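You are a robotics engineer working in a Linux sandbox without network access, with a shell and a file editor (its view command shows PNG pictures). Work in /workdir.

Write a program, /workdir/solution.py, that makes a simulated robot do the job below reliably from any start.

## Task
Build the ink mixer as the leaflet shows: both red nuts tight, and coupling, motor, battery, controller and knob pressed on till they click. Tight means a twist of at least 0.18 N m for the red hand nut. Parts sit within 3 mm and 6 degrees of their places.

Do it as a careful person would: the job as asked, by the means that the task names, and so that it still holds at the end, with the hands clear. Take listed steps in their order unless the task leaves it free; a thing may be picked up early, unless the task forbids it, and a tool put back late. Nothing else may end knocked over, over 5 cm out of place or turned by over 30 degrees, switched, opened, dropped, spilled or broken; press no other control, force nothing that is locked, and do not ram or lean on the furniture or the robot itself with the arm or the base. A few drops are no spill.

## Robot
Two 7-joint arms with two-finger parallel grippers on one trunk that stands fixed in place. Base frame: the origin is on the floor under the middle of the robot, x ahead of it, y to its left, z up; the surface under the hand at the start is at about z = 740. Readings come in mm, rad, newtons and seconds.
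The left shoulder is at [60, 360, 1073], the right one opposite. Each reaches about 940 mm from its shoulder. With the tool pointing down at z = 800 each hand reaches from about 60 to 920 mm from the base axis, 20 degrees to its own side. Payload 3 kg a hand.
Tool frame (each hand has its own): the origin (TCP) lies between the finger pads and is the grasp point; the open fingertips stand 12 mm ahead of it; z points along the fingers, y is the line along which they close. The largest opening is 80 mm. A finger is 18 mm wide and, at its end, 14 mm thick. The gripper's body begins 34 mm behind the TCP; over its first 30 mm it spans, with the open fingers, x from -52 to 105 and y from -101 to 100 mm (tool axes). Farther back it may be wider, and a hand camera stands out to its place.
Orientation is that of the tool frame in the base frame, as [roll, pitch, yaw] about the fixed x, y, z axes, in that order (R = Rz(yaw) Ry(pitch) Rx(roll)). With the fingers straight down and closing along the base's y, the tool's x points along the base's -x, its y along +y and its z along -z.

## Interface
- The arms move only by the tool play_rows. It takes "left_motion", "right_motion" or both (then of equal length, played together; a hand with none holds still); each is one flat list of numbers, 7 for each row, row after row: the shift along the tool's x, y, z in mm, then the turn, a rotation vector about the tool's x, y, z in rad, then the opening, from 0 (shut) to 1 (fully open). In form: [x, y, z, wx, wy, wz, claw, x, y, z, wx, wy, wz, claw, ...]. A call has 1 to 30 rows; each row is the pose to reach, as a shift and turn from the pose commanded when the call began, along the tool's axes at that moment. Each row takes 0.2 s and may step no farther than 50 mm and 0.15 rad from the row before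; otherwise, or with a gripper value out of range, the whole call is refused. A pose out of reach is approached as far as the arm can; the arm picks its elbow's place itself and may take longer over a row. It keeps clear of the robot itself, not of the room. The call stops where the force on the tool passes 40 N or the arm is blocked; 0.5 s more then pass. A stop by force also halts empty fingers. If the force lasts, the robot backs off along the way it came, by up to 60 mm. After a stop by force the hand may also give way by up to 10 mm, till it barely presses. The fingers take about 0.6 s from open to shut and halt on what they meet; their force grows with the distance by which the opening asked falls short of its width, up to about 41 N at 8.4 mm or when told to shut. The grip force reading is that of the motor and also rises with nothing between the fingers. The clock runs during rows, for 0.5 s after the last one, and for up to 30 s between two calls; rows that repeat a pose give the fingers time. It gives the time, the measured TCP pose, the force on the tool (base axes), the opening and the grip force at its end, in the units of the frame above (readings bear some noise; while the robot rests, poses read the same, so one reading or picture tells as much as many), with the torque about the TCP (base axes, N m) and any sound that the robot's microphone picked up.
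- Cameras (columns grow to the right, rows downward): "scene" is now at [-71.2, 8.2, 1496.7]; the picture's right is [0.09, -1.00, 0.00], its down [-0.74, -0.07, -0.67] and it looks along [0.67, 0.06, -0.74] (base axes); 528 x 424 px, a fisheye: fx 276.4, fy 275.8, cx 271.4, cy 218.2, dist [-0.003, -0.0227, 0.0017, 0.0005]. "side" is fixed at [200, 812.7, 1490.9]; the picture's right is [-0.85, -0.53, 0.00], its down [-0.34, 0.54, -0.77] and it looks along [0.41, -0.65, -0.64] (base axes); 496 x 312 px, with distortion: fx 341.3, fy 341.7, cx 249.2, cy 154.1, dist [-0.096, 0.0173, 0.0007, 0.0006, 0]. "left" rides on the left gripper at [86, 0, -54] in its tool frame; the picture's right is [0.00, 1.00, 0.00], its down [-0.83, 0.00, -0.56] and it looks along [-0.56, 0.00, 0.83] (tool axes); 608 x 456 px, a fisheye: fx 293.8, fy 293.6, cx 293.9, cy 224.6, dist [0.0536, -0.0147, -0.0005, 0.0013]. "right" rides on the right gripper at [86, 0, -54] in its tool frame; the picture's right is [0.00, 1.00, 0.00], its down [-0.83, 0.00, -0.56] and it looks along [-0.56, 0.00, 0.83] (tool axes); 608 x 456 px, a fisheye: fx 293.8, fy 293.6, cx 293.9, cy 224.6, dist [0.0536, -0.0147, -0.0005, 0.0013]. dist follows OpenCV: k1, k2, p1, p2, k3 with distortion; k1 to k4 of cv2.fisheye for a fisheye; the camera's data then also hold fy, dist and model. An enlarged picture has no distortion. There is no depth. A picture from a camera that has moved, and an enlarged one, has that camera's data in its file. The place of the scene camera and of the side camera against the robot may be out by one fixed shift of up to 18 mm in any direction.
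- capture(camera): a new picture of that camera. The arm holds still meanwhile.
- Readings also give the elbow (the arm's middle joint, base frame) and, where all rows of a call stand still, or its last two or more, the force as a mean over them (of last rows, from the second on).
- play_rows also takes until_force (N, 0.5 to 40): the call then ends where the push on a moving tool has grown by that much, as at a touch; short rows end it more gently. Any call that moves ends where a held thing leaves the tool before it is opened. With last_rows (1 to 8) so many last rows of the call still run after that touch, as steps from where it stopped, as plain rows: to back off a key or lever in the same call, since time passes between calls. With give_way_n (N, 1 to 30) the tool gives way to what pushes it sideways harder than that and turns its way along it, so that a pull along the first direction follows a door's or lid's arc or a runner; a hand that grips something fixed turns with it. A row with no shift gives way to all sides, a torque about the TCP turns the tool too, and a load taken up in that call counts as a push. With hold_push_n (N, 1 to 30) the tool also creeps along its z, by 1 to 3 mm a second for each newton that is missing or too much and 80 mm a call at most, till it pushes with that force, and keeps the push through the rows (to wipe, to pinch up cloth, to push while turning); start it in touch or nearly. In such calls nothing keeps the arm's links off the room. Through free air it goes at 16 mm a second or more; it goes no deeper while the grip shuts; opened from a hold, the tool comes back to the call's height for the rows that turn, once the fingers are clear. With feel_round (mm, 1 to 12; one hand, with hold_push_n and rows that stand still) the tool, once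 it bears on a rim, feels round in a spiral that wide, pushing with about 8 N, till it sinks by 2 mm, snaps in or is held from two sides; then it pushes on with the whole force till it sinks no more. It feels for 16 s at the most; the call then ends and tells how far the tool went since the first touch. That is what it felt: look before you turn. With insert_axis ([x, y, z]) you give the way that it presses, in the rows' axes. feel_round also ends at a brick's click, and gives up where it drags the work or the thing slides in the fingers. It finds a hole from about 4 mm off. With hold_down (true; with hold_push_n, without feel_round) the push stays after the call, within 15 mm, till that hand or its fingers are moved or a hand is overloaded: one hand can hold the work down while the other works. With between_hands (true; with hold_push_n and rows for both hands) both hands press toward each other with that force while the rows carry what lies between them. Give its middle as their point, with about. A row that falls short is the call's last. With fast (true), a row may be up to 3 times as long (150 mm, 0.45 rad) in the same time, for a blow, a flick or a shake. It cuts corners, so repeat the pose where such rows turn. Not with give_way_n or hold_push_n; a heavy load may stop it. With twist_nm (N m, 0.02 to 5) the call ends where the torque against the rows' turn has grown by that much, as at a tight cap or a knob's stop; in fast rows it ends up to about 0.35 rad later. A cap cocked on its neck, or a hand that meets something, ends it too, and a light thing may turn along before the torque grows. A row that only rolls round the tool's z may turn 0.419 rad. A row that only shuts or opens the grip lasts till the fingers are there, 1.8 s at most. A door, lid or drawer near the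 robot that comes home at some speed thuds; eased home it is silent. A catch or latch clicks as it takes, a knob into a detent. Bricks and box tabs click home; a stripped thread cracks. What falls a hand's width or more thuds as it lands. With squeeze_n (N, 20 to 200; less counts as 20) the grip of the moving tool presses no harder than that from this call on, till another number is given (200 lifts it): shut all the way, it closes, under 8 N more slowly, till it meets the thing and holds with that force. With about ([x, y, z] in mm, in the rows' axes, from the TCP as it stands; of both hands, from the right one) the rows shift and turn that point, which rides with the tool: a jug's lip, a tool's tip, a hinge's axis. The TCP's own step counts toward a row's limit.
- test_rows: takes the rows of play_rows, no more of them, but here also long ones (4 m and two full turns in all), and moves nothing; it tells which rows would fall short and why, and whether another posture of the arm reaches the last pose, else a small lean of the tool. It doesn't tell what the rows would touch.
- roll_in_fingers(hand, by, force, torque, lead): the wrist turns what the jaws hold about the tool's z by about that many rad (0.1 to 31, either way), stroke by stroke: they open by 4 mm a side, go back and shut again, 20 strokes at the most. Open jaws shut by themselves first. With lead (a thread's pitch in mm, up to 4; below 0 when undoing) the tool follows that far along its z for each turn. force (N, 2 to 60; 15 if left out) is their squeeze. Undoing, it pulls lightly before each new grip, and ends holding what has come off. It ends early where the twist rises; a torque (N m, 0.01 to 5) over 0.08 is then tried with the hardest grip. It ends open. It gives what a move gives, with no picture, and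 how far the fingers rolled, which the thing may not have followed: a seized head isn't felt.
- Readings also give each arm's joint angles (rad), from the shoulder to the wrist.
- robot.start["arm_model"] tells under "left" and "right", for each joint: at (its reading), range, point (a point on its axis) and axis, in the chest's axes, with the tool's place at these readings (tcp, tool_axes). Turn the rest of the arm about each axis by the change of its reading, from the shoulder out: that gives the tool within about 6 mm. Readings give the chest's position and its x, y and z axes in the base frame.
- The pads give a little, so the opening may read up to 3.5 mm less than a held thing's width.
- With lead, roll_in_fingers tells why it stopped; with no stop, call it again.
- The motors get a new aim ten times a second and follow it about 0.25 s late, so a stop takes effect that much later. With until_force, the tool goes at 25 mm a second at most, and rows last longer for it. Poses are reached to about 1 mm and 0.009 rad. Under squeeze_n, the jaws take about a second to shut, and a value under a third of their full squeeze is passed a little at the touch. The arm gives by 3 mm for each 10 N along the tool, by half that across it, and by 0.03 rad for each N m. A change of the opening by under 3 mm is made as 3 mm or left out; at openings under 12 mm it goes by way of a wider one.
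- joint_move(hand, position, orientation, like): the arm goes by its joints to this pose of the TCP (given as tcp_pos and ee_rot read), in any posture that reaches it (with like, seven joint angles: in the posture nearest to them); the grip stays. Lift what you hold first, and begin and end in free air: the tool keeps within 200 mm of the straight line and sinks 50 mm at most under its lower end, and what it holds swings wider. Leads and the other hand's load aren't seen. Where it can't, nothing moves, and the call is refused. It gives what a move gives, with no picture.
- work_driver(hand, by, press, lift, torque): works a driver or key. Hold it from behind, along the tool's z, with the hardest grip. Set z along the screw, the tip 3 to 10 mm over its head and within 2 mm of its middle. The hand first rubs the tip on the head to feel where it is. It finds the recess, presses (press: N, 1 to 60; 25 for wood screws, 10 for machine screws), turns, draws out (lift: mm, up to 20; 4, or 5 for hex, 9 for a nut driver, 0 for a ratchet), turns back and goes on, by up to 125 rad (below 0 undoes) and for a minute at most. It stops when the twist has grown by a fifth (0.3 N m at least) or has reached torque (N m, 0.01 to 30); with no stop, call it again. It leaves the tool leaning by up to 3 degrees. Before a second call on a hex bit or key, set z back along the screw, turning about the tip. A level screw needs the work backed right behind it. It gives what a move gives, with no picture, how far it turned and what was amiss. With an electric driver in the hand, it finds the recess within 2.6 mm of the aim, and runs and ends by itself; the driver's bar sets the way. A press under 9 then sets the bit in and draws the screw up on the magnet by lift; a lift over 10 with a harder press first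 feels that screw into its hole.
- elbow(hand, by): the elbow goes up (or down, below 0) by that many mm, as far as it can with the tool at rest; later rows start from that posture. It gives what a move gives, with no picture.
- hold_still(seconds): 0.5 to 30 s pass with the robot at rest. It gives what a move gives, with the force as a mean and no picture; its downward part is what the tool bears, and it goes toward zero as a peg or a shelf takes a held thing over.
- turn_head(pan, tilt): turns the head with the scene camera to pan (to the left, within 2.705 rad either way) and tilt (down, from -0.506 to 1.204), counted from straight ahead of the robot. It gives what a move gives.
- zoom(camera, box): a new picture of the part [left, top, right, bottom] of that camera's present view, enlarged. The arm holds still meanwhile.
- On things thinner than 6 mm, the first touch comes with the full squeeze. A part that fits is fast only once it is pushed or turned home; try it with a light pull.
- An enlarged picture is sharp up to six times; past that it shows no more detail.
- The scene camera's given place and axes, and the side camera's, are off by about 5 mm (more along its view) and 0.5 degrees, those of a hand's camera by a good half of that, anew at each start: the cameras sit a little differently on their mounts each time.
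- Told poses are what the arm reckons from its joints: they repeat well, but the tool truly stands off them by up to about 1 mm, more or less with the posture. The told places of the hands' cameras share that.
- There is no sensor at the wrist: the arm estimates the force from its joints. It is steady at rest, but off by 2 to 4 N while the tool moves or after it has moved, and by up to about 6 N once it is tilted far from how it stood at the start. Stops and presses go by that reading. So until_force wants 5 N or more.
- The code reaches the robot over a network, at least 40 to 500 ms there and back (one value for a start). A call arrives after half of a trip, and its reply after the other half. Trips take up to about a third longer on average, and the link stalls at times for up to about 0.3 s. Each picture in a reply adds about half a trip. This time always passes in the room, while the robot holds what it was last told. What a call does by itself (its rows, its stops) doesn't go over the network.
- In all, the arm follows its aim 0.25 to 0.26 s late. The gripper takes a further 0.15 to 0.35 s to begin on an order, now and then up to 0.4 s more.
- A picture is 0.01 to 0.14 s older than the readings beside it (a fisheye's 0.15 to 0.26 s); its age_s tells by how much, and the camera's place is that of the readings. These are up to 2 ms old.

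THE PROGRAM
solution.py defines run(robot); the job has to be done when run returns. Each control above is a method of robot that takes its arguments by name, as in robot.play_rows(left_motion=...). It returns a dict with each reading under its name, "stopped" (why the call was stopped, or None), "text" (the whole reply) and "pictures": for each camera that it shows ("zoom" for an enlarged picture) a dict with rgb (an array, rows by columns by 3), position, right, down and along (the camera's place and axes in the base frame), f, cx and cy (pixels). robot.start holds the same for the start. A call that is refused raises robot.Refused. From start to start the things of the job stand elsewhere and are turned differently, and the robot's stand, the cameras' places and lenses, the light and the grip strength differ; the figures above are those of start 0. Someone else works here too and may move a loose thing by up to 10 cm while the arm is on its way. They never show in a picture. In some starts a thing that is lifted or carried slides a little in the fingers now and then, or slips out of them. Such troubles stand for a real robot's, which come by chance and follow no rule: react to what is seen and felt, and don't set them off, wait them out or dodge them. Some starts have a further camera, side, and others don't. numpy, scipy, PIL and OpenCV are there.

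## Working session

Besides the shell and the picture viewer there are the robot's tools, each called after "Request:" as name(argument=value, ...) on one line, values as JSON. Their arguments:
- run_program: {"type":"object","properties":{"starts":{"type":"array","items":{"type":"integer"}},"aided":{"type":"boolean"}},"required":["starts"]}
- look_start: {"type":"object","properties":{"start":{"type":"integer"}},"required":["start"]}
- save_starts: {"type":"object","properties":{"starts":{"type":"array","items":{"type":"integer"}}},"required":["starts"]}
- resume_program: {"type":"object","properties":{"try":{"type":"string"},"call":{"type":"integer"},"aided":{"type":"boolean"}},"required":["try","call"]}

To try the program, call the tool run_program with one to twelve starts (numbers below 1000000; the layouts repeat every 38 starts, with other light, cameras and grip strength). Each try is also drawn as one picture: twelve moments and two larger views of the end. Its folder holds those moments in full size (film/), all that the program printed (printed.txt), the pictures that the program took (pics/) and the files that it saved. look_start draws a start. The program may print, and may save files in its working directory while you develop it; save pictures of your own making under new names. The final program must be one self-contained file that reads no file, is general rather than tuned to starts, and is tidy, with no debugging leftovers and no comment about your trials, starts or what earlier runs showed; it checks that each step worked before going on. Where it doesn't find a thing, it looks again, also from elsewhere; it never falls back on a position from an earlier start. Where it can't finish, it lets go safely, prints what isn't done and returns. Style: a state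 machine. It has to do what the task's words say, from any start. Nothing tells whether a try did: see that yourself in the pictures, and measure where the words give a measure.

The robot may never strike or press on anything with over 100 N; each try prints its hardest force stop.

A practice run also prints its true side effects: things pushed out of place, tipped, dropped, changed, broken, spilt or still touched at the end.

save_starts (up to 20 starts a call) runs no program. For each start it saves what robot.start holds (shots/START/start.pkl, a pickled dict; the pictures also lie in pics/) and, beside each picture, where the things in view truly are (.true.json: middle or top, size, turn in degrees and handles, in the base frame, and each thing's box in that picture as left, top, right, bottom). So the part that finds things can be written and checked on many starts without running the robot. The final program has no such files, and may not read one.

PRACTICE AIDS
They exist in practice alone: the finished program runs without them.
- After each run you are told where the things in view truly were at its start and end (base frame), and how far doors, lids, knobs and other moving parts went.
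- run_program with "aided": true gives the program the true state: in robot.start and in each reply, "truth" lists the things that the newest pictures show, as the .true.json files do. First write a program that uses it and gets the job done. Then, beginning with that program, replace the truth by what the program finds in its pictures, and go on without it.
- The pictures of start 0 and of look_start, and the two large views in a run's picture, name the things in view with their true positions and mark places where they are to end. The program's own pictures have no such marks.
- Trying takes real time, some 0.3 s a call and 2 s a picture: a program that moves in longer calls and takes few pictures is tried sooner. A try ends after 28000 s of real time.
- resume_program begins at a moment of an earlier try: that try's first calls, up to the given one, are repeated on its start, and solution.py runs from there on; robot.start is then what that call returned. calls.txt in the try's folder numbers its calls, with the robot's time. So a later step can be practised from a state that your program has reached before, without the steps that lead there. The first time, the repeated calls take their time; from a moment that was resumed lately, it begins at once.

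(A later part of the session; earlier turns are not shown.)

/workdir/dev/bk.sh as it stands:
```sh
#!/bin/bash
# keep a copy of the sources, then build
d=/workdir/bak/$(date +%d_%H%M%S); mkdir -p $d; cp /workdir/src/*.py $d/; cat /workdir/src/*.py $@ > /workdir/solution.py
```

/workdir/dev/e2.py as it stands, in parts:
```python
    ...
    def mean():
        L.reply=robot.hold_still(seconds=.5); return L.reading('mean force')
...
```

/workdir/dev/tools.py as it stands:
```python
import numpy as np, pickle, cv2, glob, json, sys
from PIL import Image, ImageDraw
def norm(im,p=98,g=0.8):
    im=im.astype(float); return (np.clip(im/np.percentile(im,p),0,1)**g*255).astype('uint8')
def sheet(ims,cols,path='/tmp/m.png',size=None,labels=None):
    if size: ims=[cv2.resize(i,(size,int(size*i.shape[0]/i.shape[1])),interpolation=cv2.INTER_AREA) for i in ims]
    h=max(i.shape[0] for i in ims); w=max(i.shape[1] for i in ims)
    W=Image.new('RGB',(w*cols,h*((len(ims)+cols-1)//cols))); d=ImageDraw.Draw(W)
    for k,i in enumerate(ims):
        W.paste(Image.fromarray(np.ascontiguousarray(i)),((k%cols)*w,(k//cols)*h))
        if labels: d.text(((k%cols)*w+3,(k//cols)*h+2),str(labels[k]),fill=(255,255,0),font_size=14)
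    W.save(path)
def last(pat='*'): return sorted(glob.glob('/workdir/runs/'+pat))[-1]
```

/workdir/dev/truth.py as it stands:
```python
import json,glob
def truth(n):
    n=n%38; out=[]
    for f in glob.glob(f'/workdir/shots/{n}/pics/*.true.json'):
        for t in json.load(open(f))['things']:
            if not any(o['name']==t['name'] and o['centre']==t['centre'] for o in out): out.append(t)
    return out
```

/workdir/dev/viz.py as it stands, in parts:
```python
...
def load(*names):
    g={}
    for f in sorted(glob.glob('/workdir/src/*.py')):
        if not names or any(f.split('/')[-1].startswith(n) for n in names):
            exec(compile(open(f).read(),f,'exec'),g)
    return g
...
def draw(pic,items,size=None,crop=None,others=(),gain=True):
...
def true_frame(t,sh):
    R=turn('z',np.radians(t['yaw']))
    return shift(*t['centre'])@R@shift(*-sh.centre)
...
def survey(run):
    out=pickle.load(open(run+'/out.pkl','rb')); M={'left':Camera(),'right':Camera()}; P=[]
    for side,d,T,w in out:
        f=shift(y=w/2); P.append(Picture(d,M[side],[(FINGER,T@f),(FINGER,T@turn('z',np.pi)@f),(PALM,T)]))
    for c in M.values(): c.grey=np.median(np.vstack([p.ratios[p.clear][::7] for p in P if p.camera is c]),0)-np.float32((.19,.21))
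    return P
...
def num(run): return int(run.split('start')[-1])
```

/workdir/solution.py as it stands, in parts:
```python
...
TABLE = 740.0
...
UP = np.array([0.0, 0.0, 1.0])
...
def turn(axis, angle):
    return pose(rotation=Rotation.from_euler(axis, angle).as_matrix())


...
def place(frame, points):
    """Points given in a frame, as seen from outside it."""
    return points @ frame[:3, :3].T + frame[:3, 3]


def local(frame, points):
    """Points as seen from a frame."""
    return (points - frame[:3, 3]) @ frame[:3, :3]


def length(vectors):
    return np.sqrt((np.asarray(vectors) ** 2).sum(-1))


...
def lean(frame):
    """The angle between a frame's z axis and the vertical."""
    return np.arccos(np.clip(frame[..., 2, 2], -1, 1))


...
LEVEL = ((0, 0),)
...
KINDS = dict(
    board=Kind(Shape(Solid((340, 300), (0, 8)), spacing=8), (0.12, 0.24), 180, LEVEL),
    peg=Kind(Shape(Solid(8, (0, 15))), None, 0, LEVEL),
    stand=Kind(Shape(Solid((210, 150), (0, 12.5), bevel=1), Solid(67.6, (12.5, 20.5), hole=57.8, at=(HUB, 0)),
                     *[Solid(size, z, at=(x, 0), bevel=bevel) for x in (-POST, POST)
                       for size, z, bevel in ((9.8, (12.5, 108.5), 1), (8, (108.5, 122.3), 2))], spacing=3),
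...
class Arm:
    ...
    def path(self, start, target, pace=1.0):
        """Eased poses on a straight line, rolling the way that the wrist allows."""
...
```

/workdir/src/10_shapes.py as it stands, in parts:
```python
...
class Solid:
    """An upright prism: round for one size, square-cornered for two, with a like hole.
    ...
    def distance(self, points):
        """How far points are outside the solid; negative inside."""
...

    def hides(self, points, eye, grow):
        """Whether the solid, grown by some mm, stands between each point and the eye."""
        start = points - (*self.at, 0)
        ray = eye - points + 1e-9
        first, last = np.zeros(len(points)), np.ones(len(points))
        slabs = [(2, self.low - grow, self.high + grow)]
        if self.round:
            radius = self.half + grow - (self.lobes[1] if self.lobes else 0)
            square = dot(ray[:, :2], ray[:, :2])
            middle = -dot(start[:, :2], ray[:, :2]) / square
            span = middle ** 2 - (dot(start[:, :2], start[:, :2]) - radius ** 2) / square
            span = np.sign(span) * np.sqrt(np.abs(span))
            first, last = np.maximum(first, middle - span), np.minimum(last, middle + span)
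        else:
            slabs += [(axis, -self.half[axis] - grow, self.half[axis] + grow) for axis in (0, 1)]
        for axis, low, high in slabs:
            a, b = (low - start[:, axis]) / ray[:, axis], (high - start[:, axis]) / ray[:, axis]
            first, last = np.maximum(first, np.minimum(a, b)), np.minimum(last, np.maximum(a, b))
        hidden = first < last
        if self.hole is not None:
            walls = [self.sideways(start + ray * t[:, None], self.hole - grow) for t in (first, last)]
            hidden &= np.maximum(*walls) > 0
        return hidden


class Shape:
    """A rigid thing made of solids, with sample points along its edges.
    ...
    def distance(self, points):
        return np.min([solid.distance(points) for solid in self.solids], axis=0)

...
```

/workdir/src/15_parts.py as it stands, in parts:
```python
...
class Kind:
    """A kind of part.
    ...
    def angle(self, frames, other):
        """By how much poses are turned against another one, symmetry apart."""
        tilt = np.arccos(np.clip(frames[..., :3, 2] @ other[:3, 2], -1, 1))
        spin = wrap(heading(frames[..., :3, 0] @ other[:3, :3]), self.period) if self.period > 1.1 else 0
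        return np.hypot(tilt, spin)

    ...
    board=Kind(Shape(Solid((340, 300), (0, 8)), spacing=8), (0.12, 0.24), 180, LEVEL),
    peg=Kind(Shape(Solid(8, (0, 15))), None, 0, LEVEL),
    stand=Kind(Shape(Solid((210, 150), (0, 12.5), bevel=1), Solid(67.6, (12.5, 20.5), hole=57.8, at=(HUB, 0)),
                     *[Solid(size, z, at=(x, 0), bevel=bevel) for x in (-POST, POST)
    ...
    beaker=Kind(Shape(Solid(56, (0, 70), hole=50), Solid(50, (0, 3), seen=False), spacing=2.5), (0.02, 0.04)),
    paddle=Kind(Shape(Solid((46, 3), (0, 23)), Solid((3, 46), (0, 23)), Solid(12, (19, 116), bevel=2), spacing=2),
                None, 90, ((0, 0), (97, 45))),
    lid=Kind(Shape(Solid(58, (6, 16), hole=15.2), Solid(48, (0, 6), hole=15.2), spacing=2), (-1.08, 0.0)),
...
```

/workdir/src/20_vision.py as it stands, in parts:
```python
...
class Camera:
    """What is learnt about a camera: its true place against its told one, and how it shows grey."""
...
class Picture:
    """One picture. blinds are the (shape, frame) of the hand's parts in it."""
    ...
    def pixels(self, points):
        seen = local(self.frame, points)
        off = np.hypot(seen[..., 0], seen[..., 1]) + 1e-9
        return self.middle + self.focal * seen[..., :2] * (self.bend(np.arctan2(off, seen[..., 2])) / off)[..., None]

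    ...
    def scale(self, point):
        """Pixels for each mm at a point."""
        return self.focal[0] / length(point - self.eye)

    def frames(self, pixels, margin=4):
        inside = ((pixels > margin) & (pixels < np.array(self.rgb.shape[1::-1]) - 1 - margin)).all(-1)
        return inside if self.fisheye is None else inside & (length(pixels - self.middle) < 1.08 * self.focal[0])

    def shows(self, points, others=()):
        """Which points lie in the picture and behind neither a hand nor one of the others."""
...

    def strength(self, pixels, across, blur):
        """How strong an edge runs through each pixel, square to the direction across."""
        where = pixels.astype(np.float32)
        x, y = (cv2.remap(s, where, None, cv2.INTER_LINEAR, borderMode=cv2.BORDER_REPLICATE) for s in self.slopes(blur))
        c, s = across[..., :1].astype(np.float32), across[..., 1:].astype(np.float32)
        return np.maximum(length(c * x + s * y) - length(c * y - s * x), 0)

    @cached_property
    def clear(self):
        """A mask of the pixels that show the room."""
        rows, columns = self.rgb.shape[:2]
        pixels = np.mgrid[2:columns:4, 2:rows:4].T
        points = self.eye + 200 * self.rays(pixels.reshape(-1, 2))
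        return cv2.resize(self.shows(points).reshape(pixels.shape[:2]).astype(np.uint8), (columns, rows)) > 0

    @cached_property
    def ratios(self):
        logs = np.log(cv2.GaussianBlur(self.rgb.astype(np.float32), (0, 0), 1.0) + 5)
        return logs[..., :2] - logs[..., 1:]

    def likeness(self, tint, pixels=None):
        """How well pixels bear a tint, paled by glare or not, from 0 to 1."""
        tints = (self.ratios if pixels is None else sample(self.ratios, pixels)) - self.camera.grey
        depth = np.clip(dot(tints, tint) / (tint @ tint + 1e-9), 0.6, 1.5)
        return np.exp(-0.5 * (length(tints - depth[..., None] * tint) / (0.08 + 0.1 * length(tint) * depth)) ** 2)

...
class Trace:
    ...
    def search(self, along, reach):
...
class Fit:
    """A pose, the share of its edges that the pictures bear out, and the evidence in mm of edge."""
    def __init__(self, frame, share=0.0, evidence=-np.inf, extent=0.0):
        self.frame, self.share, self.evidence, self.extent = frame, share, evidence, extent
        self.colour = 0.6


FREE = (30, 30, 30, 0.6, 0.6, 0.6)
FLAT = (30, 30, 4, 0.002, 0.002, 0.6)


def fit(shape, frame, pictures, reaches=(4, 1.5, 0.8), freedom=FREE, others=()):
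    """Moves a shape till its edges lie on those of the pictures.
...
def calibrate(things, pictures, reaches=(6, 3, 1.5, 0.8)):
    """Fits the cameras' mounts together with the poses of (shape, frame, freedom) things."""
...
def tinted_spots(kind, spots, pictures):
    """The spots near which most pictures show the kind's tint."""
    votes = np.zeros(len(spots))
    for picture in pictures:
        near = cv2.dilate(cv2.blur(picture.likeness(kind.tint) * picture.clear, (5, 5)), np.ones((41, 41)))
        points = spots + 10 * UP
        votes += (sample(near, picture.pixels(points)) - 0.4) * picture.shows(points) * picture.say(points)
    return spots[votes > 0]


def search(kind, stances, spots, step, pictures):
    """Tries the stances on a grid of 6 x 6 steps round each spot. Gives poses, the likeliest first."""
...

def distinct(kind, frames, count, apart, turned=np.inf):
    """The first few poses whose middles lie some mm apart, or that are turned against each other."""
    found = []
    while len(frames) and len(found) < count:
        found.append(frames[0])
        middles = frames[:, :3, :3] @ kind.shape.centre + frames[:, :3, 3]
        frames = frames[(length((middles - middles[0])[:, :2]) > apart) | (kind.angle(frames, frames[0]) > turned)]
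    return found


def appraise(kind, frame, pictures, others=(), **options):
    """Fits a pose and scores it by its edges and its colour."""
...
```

View /tmp/m.png

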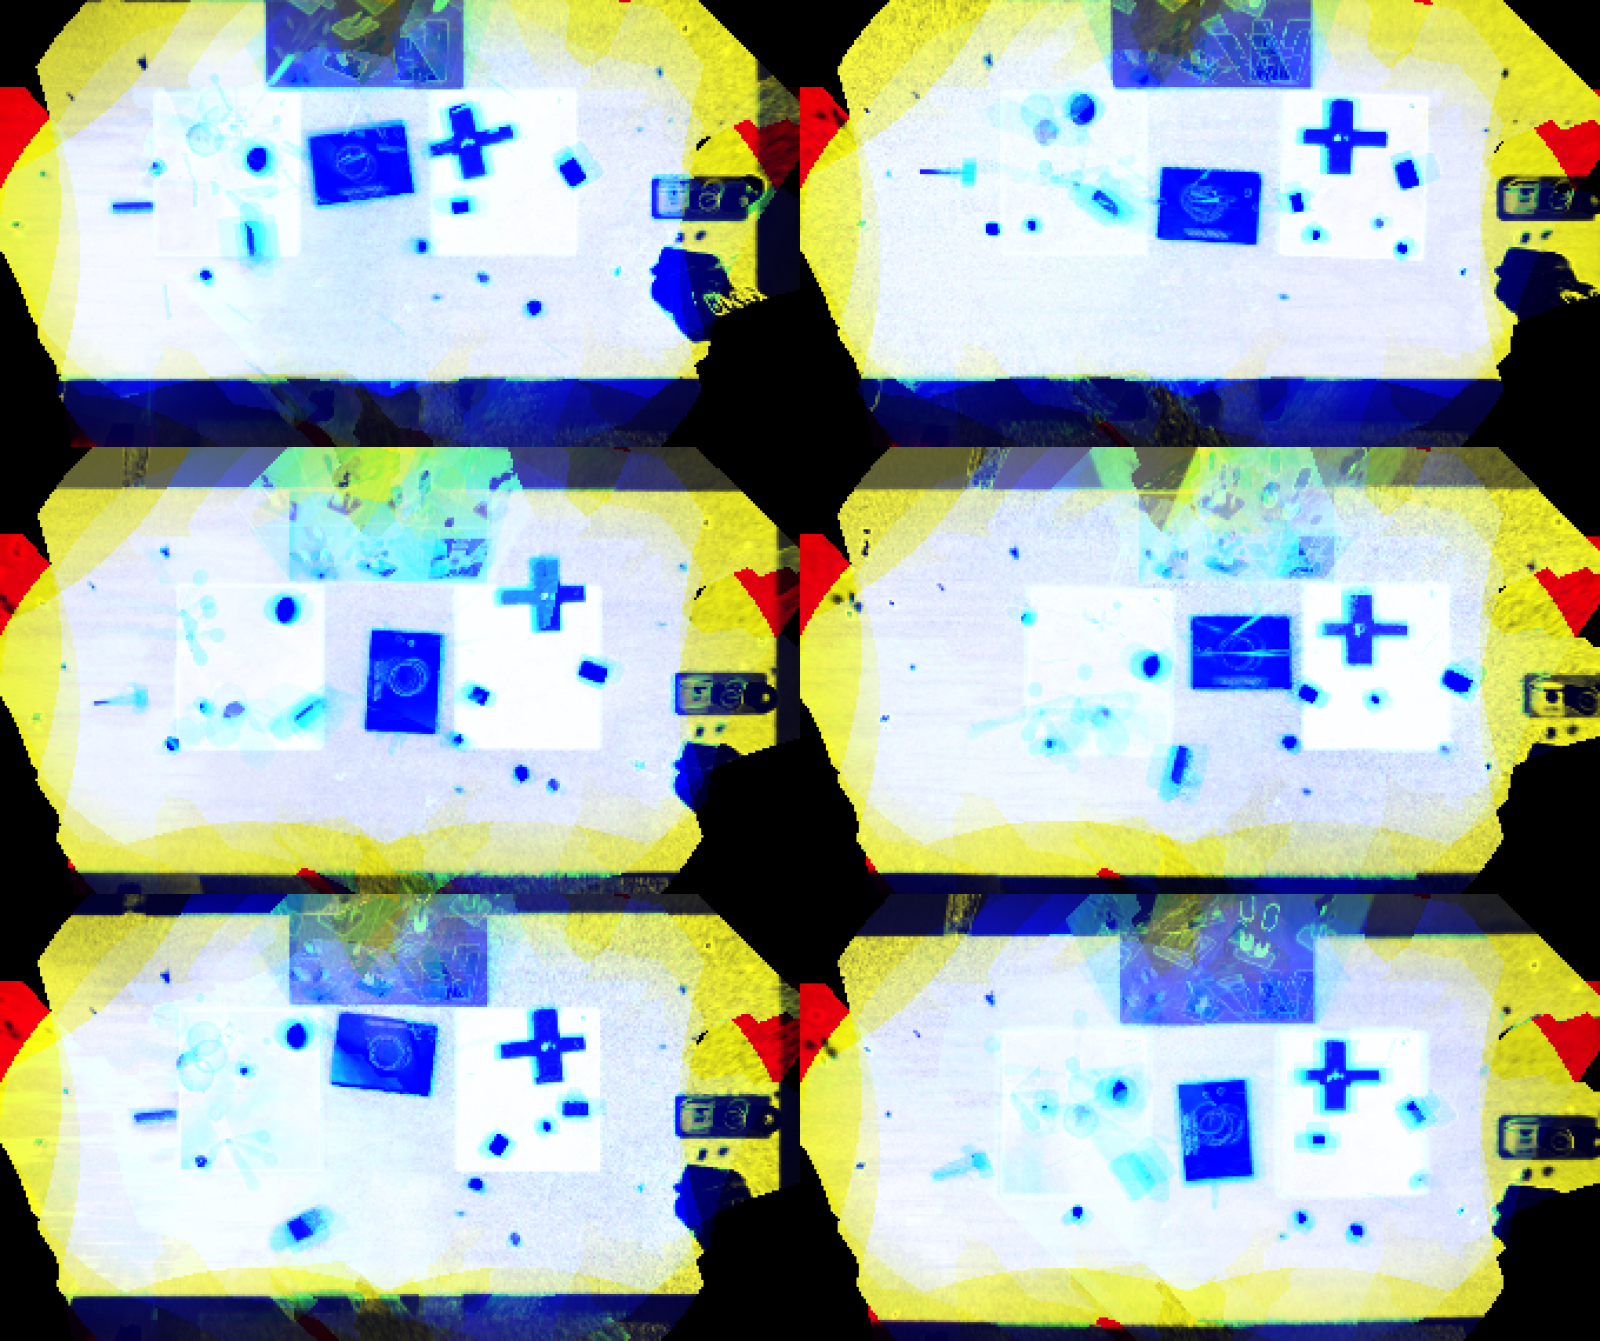

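```bash
cd /workdir
python3 - <<'E'
s=open('/workdir/src/10_shapes.py').read()
s=s.replace('''    def hides(self, points, eye, grow):
        """Whether the solid''','''    def skin(self, spacing):
        """Points all over the solid's surface."""
        half = self.half * np.ones(2)
        spans = [(-half[0], half[0]), (-half[1], half[1]), (self.low, self.high)]
        grid = np.meshgrid(*[np.linspace(a, b, 2 + int((b - a) / spacing)) for a, b in spans])
        points = np.stack(grid, -1).reshape(-1, 3) + (*self.at, 0)
        return points[np.abs(self.distance(points) + 0.3 * spacing * self.round) <= 0.5 * spacing]

    def hides(self, points, eye, grow):
        """Whether the solid''')
s=s.replace('''    @cached_property
    def sketches''','''    @cached_property
    def skin(self):
        return np.vstack([solid.skin(min(self.spacing, self.grain)) for solid in self.solids])

    @cached_property
    def sketches''')
s=s.replace("min(self.spacing, self.grain)","1.4")
open('/workdir/src/10_shapes.py','w').write(s)
E
cat > src/25_bench.py <<'E'


# ------------------------------------------------------------------ the bench

class Thing:
    """Something on the table. frame is None while its place is unknown."""

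    def __init__(self, name, frame=None):
        self.name, self.kind, self.frame = name, KINDS[name], frame
        self.shape = self.kind.shape

    @property
    def middle(self):
        return place(self.frame, self.shape.centre)

    @property
    def points(self):
        return place(self.frame, self.shape.points)


class Relief:
    """A map of heights over the table."""

    CELL, CORNER, SIZE = 2.0, np.array([150.0, -800.0]), (500, 900)

    def __init__(self, heights):
        self.heights = heights

    @classmethod
    def cells(cls, points):
        cells = ((points[..., :2] - cls.CORNER) / cls.CELL).astype(int)
        return cells[..., 0].clip(0, cls.SIZE[0] - 1), cells[..., 1].clip(0, cls.SIZE[1] - 1)

    @classmethod
    def grid(cls, step):
        """Points on the table, step mm apart."""
        x, y = np.mgrid[step / 2:cls.SIZE[0] * cls.CELL:step, step / 2:cls.SIZE[1] * cls.CELL:step]
        return np.dstack([x + cls.CORNER[0], y + cls.CORNER[1], np.full(x.shape, TABLE)])

    def at(self, points):
        return self.heights[self.cells(points)]

    def grown(self, margin):
        size = 2 * int(round(margin / self.CELL)) + 1
        return Relief(cv2.dilate(self.heights, cv2.getStructuringElement(cv2.MORPH_ELLIPSE, (size, size))))

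    def room(self, frames, points):
        """For each frame, how far the points that ride with it stay above the relief."""
        rooms = []
        for some in np.array_split(frames.astype(np.float32), 1 + len(frames) * len(points) // 500000):
            placed = points.astype(np.float32) @ some[:, :3, :3].transpose(0, 2, 1) + some[:, None, :3, 3]
            rooms.append((placed[..., 2] - self.at(placed)).min(1))
        return np.concatenate(rooms)


class Bench:
    """What is known about the table and the things on it."""

    WOOD = np.array([0.18, 0.22], np.float32)

    def __init__(self, parts):
        self.stand, self.parts, self.fixtures = Thing("stand"), parts, []
        self.clutter = np.full(Relief.SIZE, TABLE, np.float32)
        self.top = np.ones(Relief.SIZE, bool)

    def things(self, *without):
        return [t for t in (self.stand, *self.fixtures, *self.parts) if t.frame is not None and t not in without]

    def others(self, *without):
        """The things that may hide others, as (shape, frame)."""
        return [(t.shape, t.frame) for t in self.things(*without) if t.name != "board"]

    def relief(self, *without):
        heights = self.clutter.copy()
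        for thing in self.things(*without):
            points = place(thing.frame, thing.shape.skin)
            np.maximum.at(heights, Relief.cells(points), points[:, 2].astype(np.float32))
        return Relief(heights)

    def spots(self, step, *without):
        """Places where a thing may lie, on each level that is near."""
        grid = Relief.grid(step).reshape(-1, 3)
        grid = grid[self.top[Relief.cells(grid)]]
        loose = [part for part in self.parts if not part.fitted]
        heights = self.relief(*loose, *without).heights
        square = np.ones((int(1.5 * step / Relief.CELL),) * 2, np.uint8)
        level = cv2.morphologyEx(heights, cv2.MORPH_OPEN, np.ones((9, 9), np.uint8))
        low, high = (Relief(each(level, square)).at(grid) for each in (cv2.erode, cv2.dilate))
        return np.vstack([np.c_[grid[:, :2], low], np.c_[grid[:, :2], high][high > low + 3]])

    def read_survey(self, pictures):
        """Calibrates the cameras and maps everything that the pictures of a survey show."""
        cameras = list(dict.fromkeys(picture.camera for picture in pictures))
        for camera in cameras:
            ratios = [p.ratios[p.clear][::7] for p in pictures if p.camera is camera]
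            camera.grey = np.median(np.vstack(ratios), 0) - self.WOOD
        if not self.find_stand(pictures, cameras):
            return False
        self.map_clutter(pictures)
        self.find_boards(pictures)
        self.find_parts([part for part in self.parts if not part.fitted], pictures)
        return True

    def find_stand(self, pictures, cameras):
        """The stand is nearly the same from both ends, so both are tried."""
        kind, grid = self.stand.kind, Relief.grid(48).reshape(-1, 3)
        guesses = search(kind, kind.stances(LEVEL, 12), tinted_spots(kind, grid, pictures), 8, pictures)
        before, trials = [camera.mount for camera in cameras], []
        for frame in [g @ turn("z", angle) for g in guesses[:1] for angle in (0, np.pi)]:
            frame, = calibrate([(kind.shape, frame, ON_TABLE)], pictures, (12, 8, 5, 3, 1.5))
            trials.append((appraise(kind, frame, pictures, reaches=(1.5,), freedom=ON_TABLE), [c.mount for c in cameras]))
            for camera, mount in zip(cameras, before):
                camera.mount = mount
        best, mounts = max(trials, key=lambda trial: trial[0].share, default=(Fit(None), before))
        if best.share < 0.5:
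            return False
        self.stand.frame = best.frame
        for camera, mount in zip(cameras, mounts):
            camera.mount = mount
        return True

    def map_clutter(self, pictures):
        """Marks the table's top, and raises a mound over each large patch that isn't wood."""
        step = 5
        grid = Relief.grid(step)
        points, wood, say = grid.reshape(-1, 3), 0, 0
        for picture in pictures:
            tints = cv2.remap(picture.ratios, picture.pixels(grid).astype(np.float32), None, cv2.INTER_LINEAR)
            weight = (picture.shows(points) * (picture.scale(points) - 0.3).clip(0) ** 2).reshape(grid.shape[:2])
            wood, say = wood + weight * (length(tints - picture.camera.grey - self.WOOD) < 0.125), say + weight
        bare = cv2.blur(wood / (say + 1e-6), (3, 3)) > 0.45
        bare |= self.stand.shape.distance(local(self.stand.frame, grid + 5 * UP)) < 15
        foreign = cv2.morphologyEx((~bare).astype(np.uint8), cv2.MORPH_OPEN, np.ones((90 // step,) * 2, np.uint8))
        front = int(np.median(bare.argmax(0)[bare.any(0)]))
        top = foreign == 0
        top[:front] = False
        foreign[:front + 3] = 0
        depth = step * cv2.distanceTransform(foreign * (say > 0.002), cv2.DIST_L2, 3)
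        size = Relief.SIZE[::-1]
        self.clutter = cv2.resize(TABLE + np.minimum(3 * depth, 270), size)
        self.top = cv2.resize(top.astype(np.uint8), size, interpolation=cv2.INTER_NEAREST) > 0

    def find_boards(self, pictures):
        """Finds the low boards that the parts come on, and the pegs in them."""
        self.fixtures = []
        board, peg = KINDS["board"], KINDS["peg"]
        stances = np.array([turn("z", angle) for angle in np.radians(np.arange(-12, 13, 2))])
        for frame in distinct(board, search(board, stances, self.spots(24, self.stand), 4, pictures), 2, 290):
            found = appraise(board, frame, pictures, self.others(), reaches=(6, 3, 1.5), freedom=ON_TABLE)
            if found.share > 0.45:
                self.fixtures.append(Thing("board", found.frame))
        spots = self.spots(12, self.stand)
        for frame in distinct(peg, search(peg, peg.stances(LEVEL, 2), spots[spots[:, 2] > TABLE + 5], 2, pictures), 4, 15):
            found = appraise(peg, frame, pictures, reaches=(2, 1.5), freedom=ON_TABLE)
            if found.share > 0.45:
                self.fixtures.append(Thing("peg", found.frame))

    def find_parts(self, parts, pictures, spots=None):
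        """Gives each part the best of the poses found for its kind that no other thing has taken."""
        for part in parts:
            part.frame = None
        spots, offers = self.spots(24) if spots is None else spots, []
        for name in dict.fromkeys(part.name for part in parts):
            kind = KINDS[name]
            near = spots if kind.tint is None else tinted_spots(kind, spots, pictures)
            guesses = search(kind, kind.stances(kind.rests, 6), near, 4, pictures)
            for guess in distinct(kind, guesses, 5, 20 + kind.shape.radius / 4):
                offers.append((appraise(kind, guess, pictures, reaches=(6, 3, 1.5)), name))
        for found, name in sorted(offers, key=lambda offer: -offer[0].score):
            part = next((part for part in parts if part.name == name and part.frame is None), None)
            if part and found.score > 0.36 and not self.taken(part, found.frame):
                part.frame, part.doubt = found.frame, found
        self.fixtures = [t for t in self.fixtures if t.name != "peg" or not self.taken(t, t.frame, 4)]

    def taken(self, thing, frame, margin=-1):
        """Whether a pose would put a thing into another."""
        for other in self.things(thing, *self.fixtures):
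            for a, b in (((thing.shape, frame), (other.shape, other.frame)), ((other.shape, other.frame), (thing.shape, frame))):
                if (b[0].distance(local(b[1], place(a[1], a[0].inside))) < margin).mean() > 0.2:
                    return True
            if length(other.middle - place(frame, thing.shape.centre)) < 15:
                return True
        return False
E
python3 - <<'E'
s=open('/workdir/src/20_vision.py').read()
s=s.replace("FLAT = (30, 30, 4, 0.002, 0.002, 0.6)\n","FLAT = (30, 30, 4, 0.002, 0.002, 0.6)\nON_TABLE = (30, 30, 0.3, 0.001, 0.001, 0.6)\n")
s=s.replace("        self.colour = 0.6\n","        self.colour = 0.6\n\n    @property\n    def score(self):\n        return self.share * (0.6 + 0.4 * self.colour)\n")
s=s.replace("    return spots[votes > 0]","    return spots[votes > 0]")
open('/workdir/src/20_vision.py','w').write(s)
E
cat > dev/m8.py <<'E'
import sys,time; sys.path.insert(0,'/workdir/dev')
from viz import *
ims=[]
for r in sys.argv[2:]:
    t00=time.time(); P=survey(r); T=truth(num(r))
    parts=[Thing(k) for k in 'beaker paddle lid spacer spacer bridge bush nut nut coupling motor battery controller knob'.split()]
    for p in parts: p.fitted=False
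    B=Bench(parts); ok=B.read_survey(P); txt=''
    for p in parts:
        if p.frame is None: txt+=f' {p.name}:NONE'; continue
        t=min((t for t in T if kind(t)==p.name),key=lambda t:length(p.middle-t['centre'])); d=length(p.middle-t['centre']); a=np.degrees(lean(p.frame))
        if d>3 or min(abs(a-t['tilt']),abs(180-a-t['tilt']) if p.name=='spacer' else 99)>8 or p.doubt.score<.45: txt+=' %s:d%.0f,T%.0f/%.0f,s%.2f'%(p.name,d,a,t['tilt'],p.doubt.score)
    print(num(r),ok,'%.0fs'%(time.time()-t00),[(t.name[0],*local(B.fixtures[0].frame if B.fixtures[0].frame[1,3]>100 else B.fixtures[1].frame,t.frame[:3,3])[:2].round().astype(int).tolist()) for t in B.fixtures],txt,flush=True)
    h=B.relief().heights; im=cv2.applyColorMap((np.sqrt(np.clip(h-740,0,270)/270)*255).astype('uint8'),cv2.COLORMAP_TURBO)[...,::-1]; im[~B.top]//=2
    ims.append(im[::-1,::-1])
sheet(ims,3,sys.argv[1],size=600)
E
export OMP_NUM_THREADS=1; python3 dev/m8.py /tmp/m.png runs/010_start{13,14,16,17,22,23} > /tmp/a & python3 dev/m8.py /tmp/m2.png runs/010_start{24,26,28,33,36,37}; wait; cat /tmp/a
```

```text
24 True 37s [('b', 0, 0), ('b', 0, -590), ('p', -6, 100)]  beaker:d0,T179/0,s0.69
26 True 36s [('b', 0, 0), ('b', 1, -589), ('p', -5, 100), ('p', -6, 25), ('p', 184, -421)]  paddle:d424,T90/0,s0.45 battery:d5,T88/90,s0.56
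28 True 36s [('b', 0, -590), ('b', 0, 0), ('p', 180, -409)]  paddle:d2,T1/0,s0.39 spacer:d2,T1/0,s0.44 spacer:d1,T1/0,s0.40 bush:d2,T14/0,s0.52 motor:d2,T89/90,s0.43
33 True 36s [('b', 0, 0), ('b', 0, -590)]  paddle:d1,T1/0,s0.42 spacer:d416,T94/90,s0.57 coupling:d2,T107/25,s0.48
36 True 36s [('b', 0, 0), ('b', 1, -589)]  beaker:d407,T88/0,s0.61 paddle:d439,T96/0,s0.41 bush:d1,T10/0,s0.54 controller:d9,T165/16,s0.72
37 True 36s [('b', 0, 0), ('b', 24, -585)]  paddle:d1,T0/0,s0.45 spacer:d953,T97/0,s0.56 motor:d1,T90/90,s0.44 controller:d9,T178/0,s0.69 knob:d1,T12/0,s0.59
13 True 38s [('b', 0, 0), ('b', 0, -590)]  paddle:d434,T100/101,s0.39
14 True 35s [('b', 0, 0), ('b', -7, -594), ('p', 184, -419), ('p', -5, 100)]  paddle:d728,T97/101,s0.37 spacer:d900,T89/0,s0.50
16 True 35s [('b', -1, -591), ('b', 0, 0)]  beaker:d0,T171/10,s0.79 paddle:d1,T0/0,s0.42 coupling:d978,T160/29,s0.49 battery:NONE
17 True 36s [('b', 0, 0), ('b', 0, -589), ('p', -6, 25)]  paddle:d1049,T97/0,s0.41 motor:d1,T90/90,s0.45
22 True 37s [('b', 0, 0), ('b', -1, -590), ('p', -6, 99), ('p', -5, 25)]  beaker:d1,T180/0,s0.60 paddle:d1115,T97/0,s0.43 coupling:d1060,T85/0,s0.38
23 True 37s [('b', 1, -589), ('b', 0, 0)]  beaker:d1,T169/11,s0.79 paddle:d2,T0/0,s0.42 knob:d1,T16/90,s0.45
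```

View /tmp/m.png

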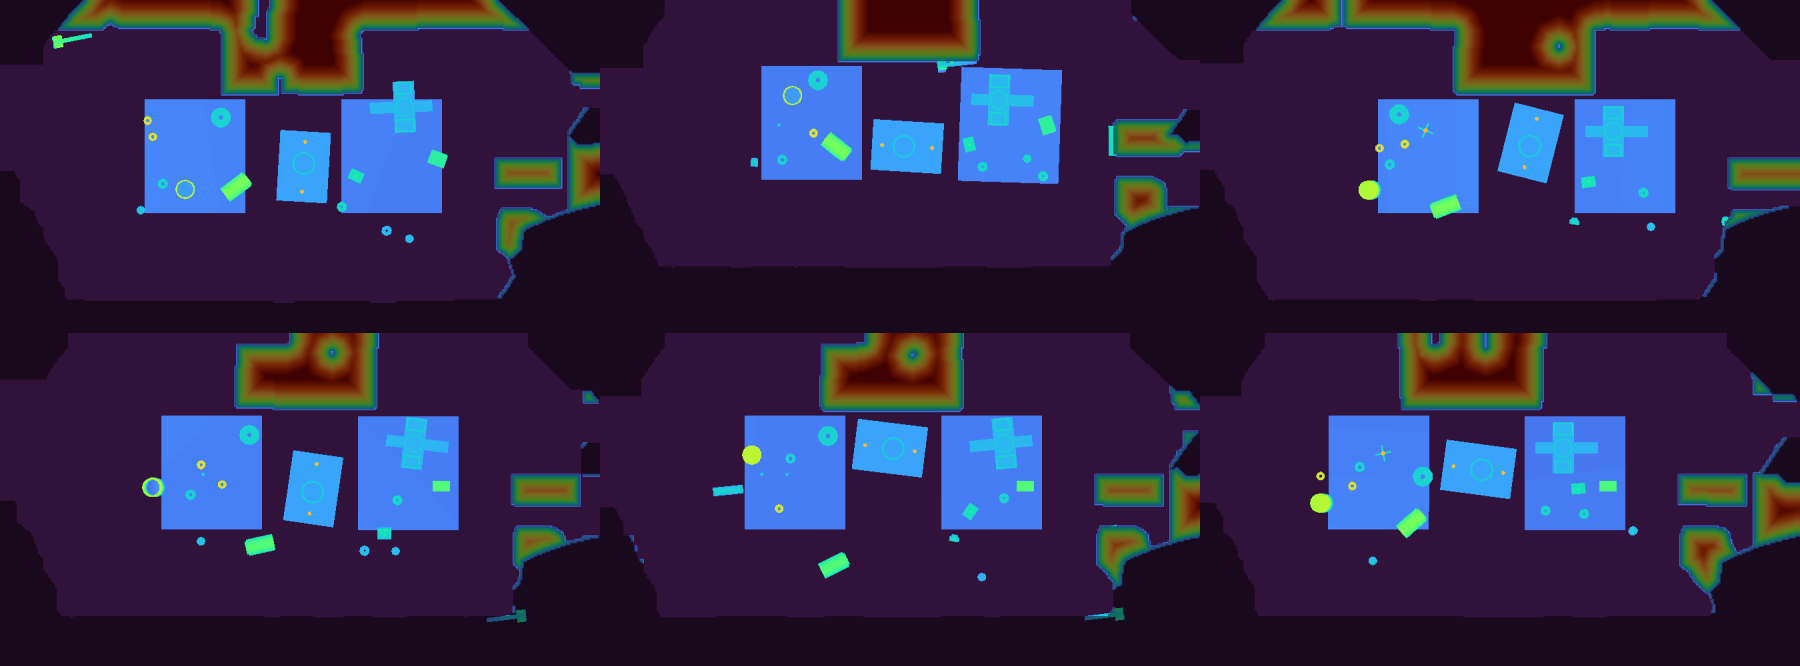

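```bash
cd /workdir && cat > dev/m7.py <<'E'
import sys; sys.path.insert(0,'/workdir/dev')
from viz import *
out=pickle.load(open('runs/006_start0/out.pkl','rb'))
ims=[];K=KINDS['paddle']
for h,t,d,r in out:
    if t!='cal' and kind(t)=='paddle':
        p=Picture(d,Camera()); f=fit(K.shape,true_frame(t,K.shape),[p],(6,3,1.5,.8),(9,9,9,.01,.01,.2)); print(f.share)
        ims+=[draw(p,[],450,(np.array(t['centre']),70)),draw(p,[(K.shape,f.frame)],450,(np.array(t['centre']),70))]
for n in (13,22):
    P=survey(f'runs/010_start{n}'); B=Bench([]); B.find_stand(P,list(dict.fromkeys(p.camera for p in P)))
    t=[t for t in truth(n) if kind(t)=='paddle'][0]; c=np.array(t['centre'])
    g=search(K,K.stances(K.rests,6),np.array([[*c[:2],740],[*c[:2],748]]),4,P); f=appraise(K,g[0],P,reaches=(6,3,1.5)); print(f.share,f.extent,np.degrees(lean(f.frame)),place(f.frame,K.shape.centre)-c)
    V=sorted([p for p in P if p.shows(place(f.frame,K.shape.points)).mean()>.7],key=lambda p:-p.scale(c))
    ims+=[draw(p,[(K.shape,f.frame)],450,(c,80)) for p in V[:2]]
sheet(ims,4)
E
python3 dev/m7.py
```

```text
0.6365641168230601
0.6735839452443076
0.6964176929396024
0.6740026947111515
0.38564978837938374 1617.7318110094325 98.95554848632702 [-1.30496764  0.4102173   0.30794305]
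0.5028253725674039 2196.279626296937 0.41302121219756666 [ 0.48866257 -0.33834407 -0.47898572]
```

View /tmp/m.png

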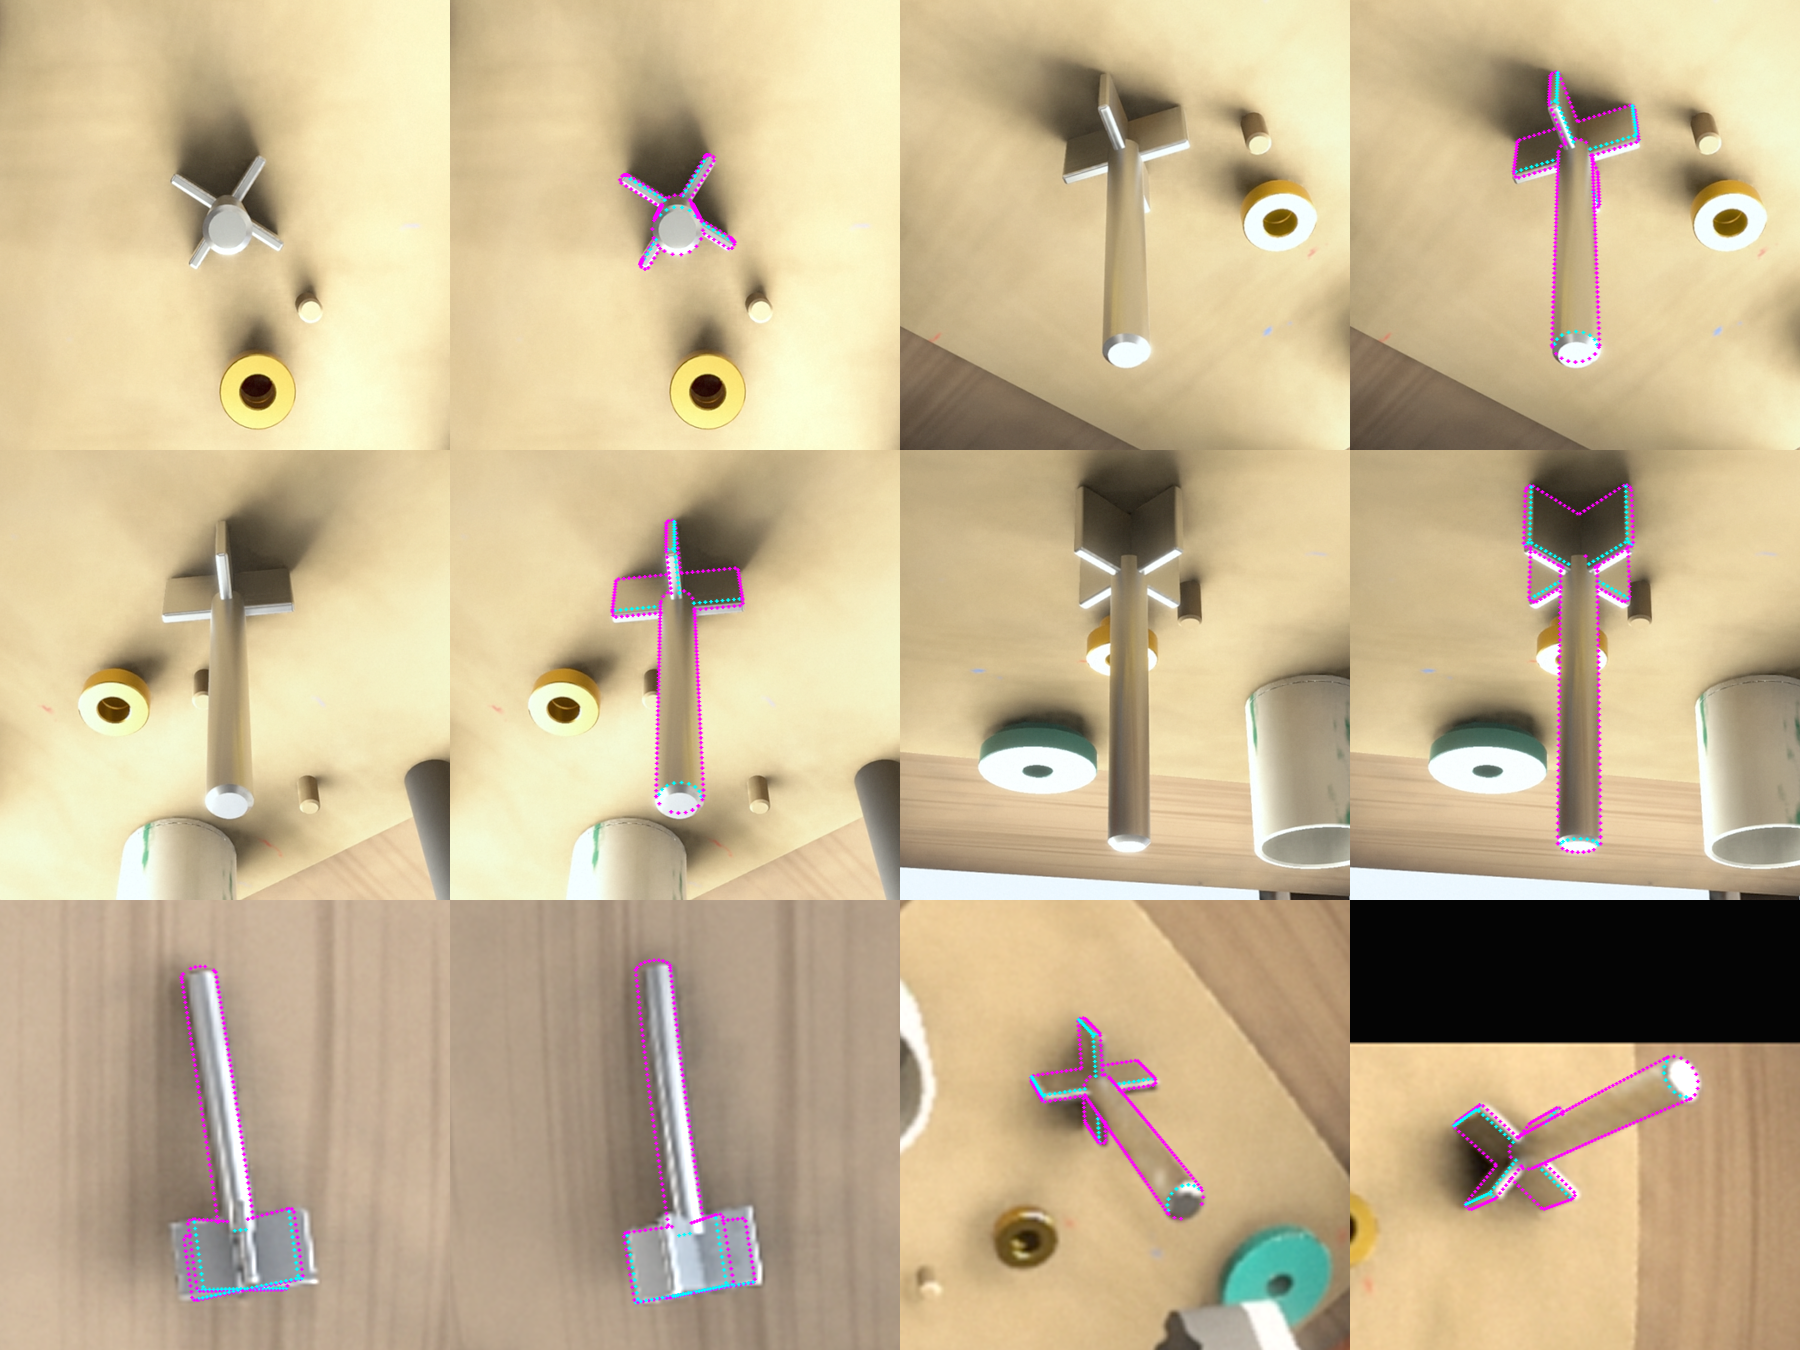

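```bash
cd /workdir && python3 - <<'E'
s=open('/workdir/src/15_parts.py').read()
s=s.replace('''Shape(Solid((46, 3), (0, 23)), Solid((3, 46), (0, 23)), Solid(12, (19, 116), bevel=2), spacing=2),
                None, 90, ((0, 0), (97, 45))),''','''Shape(Solid((46, 3), (0, 25)), Solid((3, 46), (0, 25)), Solid(12, (20, 114.7), bevel=0.3),
                      mouths=((0, 0, 116, 9),), spacing=2), None, 90, ((0, 0), (97, 45), (101, 0))),''')
s=s.replace("    peg=Kind(Shape(Solid(8, (0, 15))), None, 0, LEVEL),\n","    pegs=Kind(Shape(Solid(8, (8, 24), at=(-5.5, 25)), Solid(8, (8, 24), at=(-5.5, 100))), None),\n")
open('/workdir/src/15_parts.py','w').write(s)
s=open('/workdir/src/20_vision.py').read()
s=s.replace('''        self.colour = 0.6

    @property
    def score(self):
        return self.share * (0.6 + 0.4 * self.colour)''','''        self.colour, self.views = 0.6, 0.0

    @property
    def score(self):
        return self.share * (0.6 + 0.4 * self.colour) * self.views / (self.views + 0.6)''')
a=s.index("def distinct(")
s=s[:a]+'''def middles(kind, frames):
    return frames[..., :3, :3] @ kind.shape.centre + frames[..., :3, 3]


def places(kind, frames, count, apart):
    """Groups poses round the first few of them that lie some mm apart."""
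    groups = []
    while len(frames) and len(groups) < count:
        near = length((middles(kind, frames) - middles(kind, frames[0]))[:, :2]) < apart
        groups.append(frames[near])
        frames = frames[~near]
    return groups


def appraise(kind, frame, pictures, others=(), **options):
    """Fits a pose and scores it by its edges, its colour and how well it is seen."""
    pictures = [p for p in pictures if p.say(middles(kind, frame)) > 0.2]
    result = fit(kind.shape, frame, pictures, others=others, **options)
    if result.extent:
        inside = place(result.frame, kind.shape.inside)
        shown = np.array([p.shows(inside, others) * p.say(inside) for p in pictures])
        result.views = shown.mean(1).sum()
        if kind.tint is not None:
            result.colour = (shown * [p.likeness(kind.tint, p.pixels(inside)) for p in pictures]).sum() / (shown.sum() + 1)
    return result


def identify(kind, frames, count, pictures, others=(), **options):
    """Fits the first few differently turned poses of one place, the best first."""
    fits = []
    while len(frames) and len(fits) < count:
        fits.append(appraise(kind, frames[0], pictures, others, **options))
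        frames = frames[kind.angle(frames, frames[0]) > 0.6]
    return sorted(fits, key=lambda each: -each.evidence)
'''
open('/workdir/src/20_vision.py','w').write(s)
s=open('/workdir/src/25_bench.py').read()
a=s.index("    def find_boards"); b=s.index("    def taken")
s=s[:a]+'''    def find_boards(self, pictures):
        """Finds the two low boards that the parts come on. The left one carries two pegs."""
        self.fixtures, kind = [], KINDS["board"]
        stances = np.array([turn("z", angle) for angle in np.radians(np.arange(-12, 13, 1.5))])
        for group in places(kind, search(kind, stances, self.spots(24, self.stand), 4, pictures), 2, 290):
            found = max((appraise(kind, each[0], pictures, self.others(), reaches=(8, 4, 1.5), freedom=ON_TABLE)
                         for each in places(kind, group, 4, 8)), key=lambda each: each.share)
            if found.share > 0.45:
                self.fixtures.append(Thing("board", found.frame))
        self.fixtures += [Thing("pegs", board.frame) for board in self.fixtures if board.middle[1] > 150]

    def find_parts(self, parts, pictures, spots=None):
        """Gives each part the best of the poses found for its kind that no other thing has taken."""
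        for part in parts:
            part.frame = None
        spots, offers = self.spots(24) if spots is None else spots, []
        spots = spots[sum(picture.shows(spots) * picture.say(spots) for picture in pictures) > 0.6]
        for name in dict.fromkeys(part.name for part in parts):
            kind = KINDS[name]
            near = spots if kind.tint is None else tinted_spots(kind, spots, pictures)
            guesses = search(kind, kind.stances(kind.rests, 6), near, 4, pictures)
            for group in places(kind, guesses, 5, 20 + kind.shape.radius / 4):
                found = identify(kind, group, 3, pictures, reaches=(6, 3, 1.5))[0]
                if self.top[Relief.cells(place(found.frame, kind.shape.points))].mean() > 0.9:
                    offers.append((found, name))
        for found, name in sorted(offers, key=lambda offer: -offer[0].score):
            part = next((part for part in parts if part.name == name and part.frame is None), None)
            if part and found.score > 0.28 and not self.taken(part, found.frame):
                part.frame, part.doubt = found.frame, found
        self.offers = offers

'''+s[b:]
s=s.replace('''        grid = grid[self.top[Relief.cells(grid)]]''','''        grid = grid[cv2.erode(self.top.astype(np.uint8), np.ones((15, 15), np.uint8))[Relief.cells(grid)] > 0]''')
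s=s.replace("def taken(self, thing, frame, margin=-1):","def taken(self, thing, frame):").replace("< margin).mean()","< -1).mean()")
open('/workdir/src/25_bench.py','w').write(s)
s=open('/workdir/dev/m8.py').read()
s=s.replace("p.doubt.score<.45","p.doubt.score<.42")
s=s.replace("    print(num(r)","""    txt+='  FALSE '+' '.join('%s:%.2f'%(n,f.score) for f,n in B.offers if f.score>.3 and min(length(middles(KINDS[n],f.frame)-t['centre']) for t in T if kind(t))>25)
    print(num(r)""")
s=s.replace("[(t.name[0],*local(B.fixtures[0].frame if B.fixtures[0].frame[1,3]>100 else B.fixtures[1].frame,t.frame[:3,3])[:2].round().astype(int).tolist()) for t in B.fixtures]","[t.frame[:2,3].round().astype(int).tolist() for t in B.fixtures[:2]]")
open('/workdir/dev/m8.py','w').write(s)
E
export OMP_NUM_THREADS=1; python3 dev/m8.py /tmp/m.png runs/010_start{13,14,16,17,22,23} > /tmp/a & python3 dev/m8.py /tmp/m2.png runs/010_start{24,26,28,33,36,37}; wait; cat /tmp/a
```

```text
24 True 46s [[680, 365], [680, -225]]  motor:d1,T90/90,s0.41  FALSE beaker:0.32 spacer:0.33
26 True 43s [[780, 465], [780, -124]]  paddle:d2,T0/0,s0.33  FALSE knob:0.35 knob:0.31
28 True 41s [[730, -74], [729, 516]]  paddle:d2,T1/0,s0.33 spacer:d2,T1/0,s0.39 spacer:d1,T1/0,s0.36 bush:d2,T14/0,s0.44 coupling:d1,T178/180,s0.40 motor:d2,T89/90,s0.38  FALSE 
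33 True 42s [[680, 465], [679, -125]]  paddle:d1,T0/0,s0.36 motor:d2,T89/90,s0.41  FALSE spacer:0.30 knob:0.32 knob:0.31 knob:0.32
36 True 41s [[681, 465], [680, -125]]  paddle:d1,T1/0,s0.33 bush:d1,T10/0,s0.47 coupling:d1,T2/0,s0.40 motor:d0,T89/90,s0.37  FALSE knob:0.31
37 True 41s [[671, 310], [680, -275]]  paddle:d1,T0/0,s0.39 motor:d1,T90/90,s0.38 knob:d1,T12/0,s0.50  FALSE knob:0.35 knob:0.34 knob:0.33
13 True 46s [[681, 416], [681, -175]]  paddle:d1,T100/101,s0.39 motor:d1,T89/90,s0.42  FALSE knob:0.32 knob:0.31
14 True 43s [[780, 364], [773, -230]]  paddle:d2,T100/101,s0.41 spacer:d2,T1/0,s0.42 motor:d2,T89/90,s0.41  FALSE knob:0.32
16 True 42s [[680, -276], [681, 316]]  paddle:d2,T0/0,s0.35 coupling:d4,T168/29,s0.35 battery:d2,T112/70,s0.45  FALSE knob:0.34 knob:0.32
17 True 42s [[731, 365], [730, -224]]  paddle:d1,T1/0,s0.34 spacer:d1,T1/0,s0.41 spacer:d1,T1/0,s0.40 motor:d1,T90/90,s0.39 battery:d2,T0/0,s0.40  FALSE spacer:0.32 knob:0.30
22 True 42s [[731, 415], [731, -175]]  paddle:d1,T0/0,s0.36 coupling:d2,T2/0,s0.31 motor:d2,T89/90,s0.40 battery:d2,T0/0,s0.42  FALSE knob:0.32 knob:0.33
23 True 43s [[730, -125], [730, 464]]  paddle:d3,T0/0,s0.35  FALSE motor:0.30 knob:0.33 knob:0.35
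```

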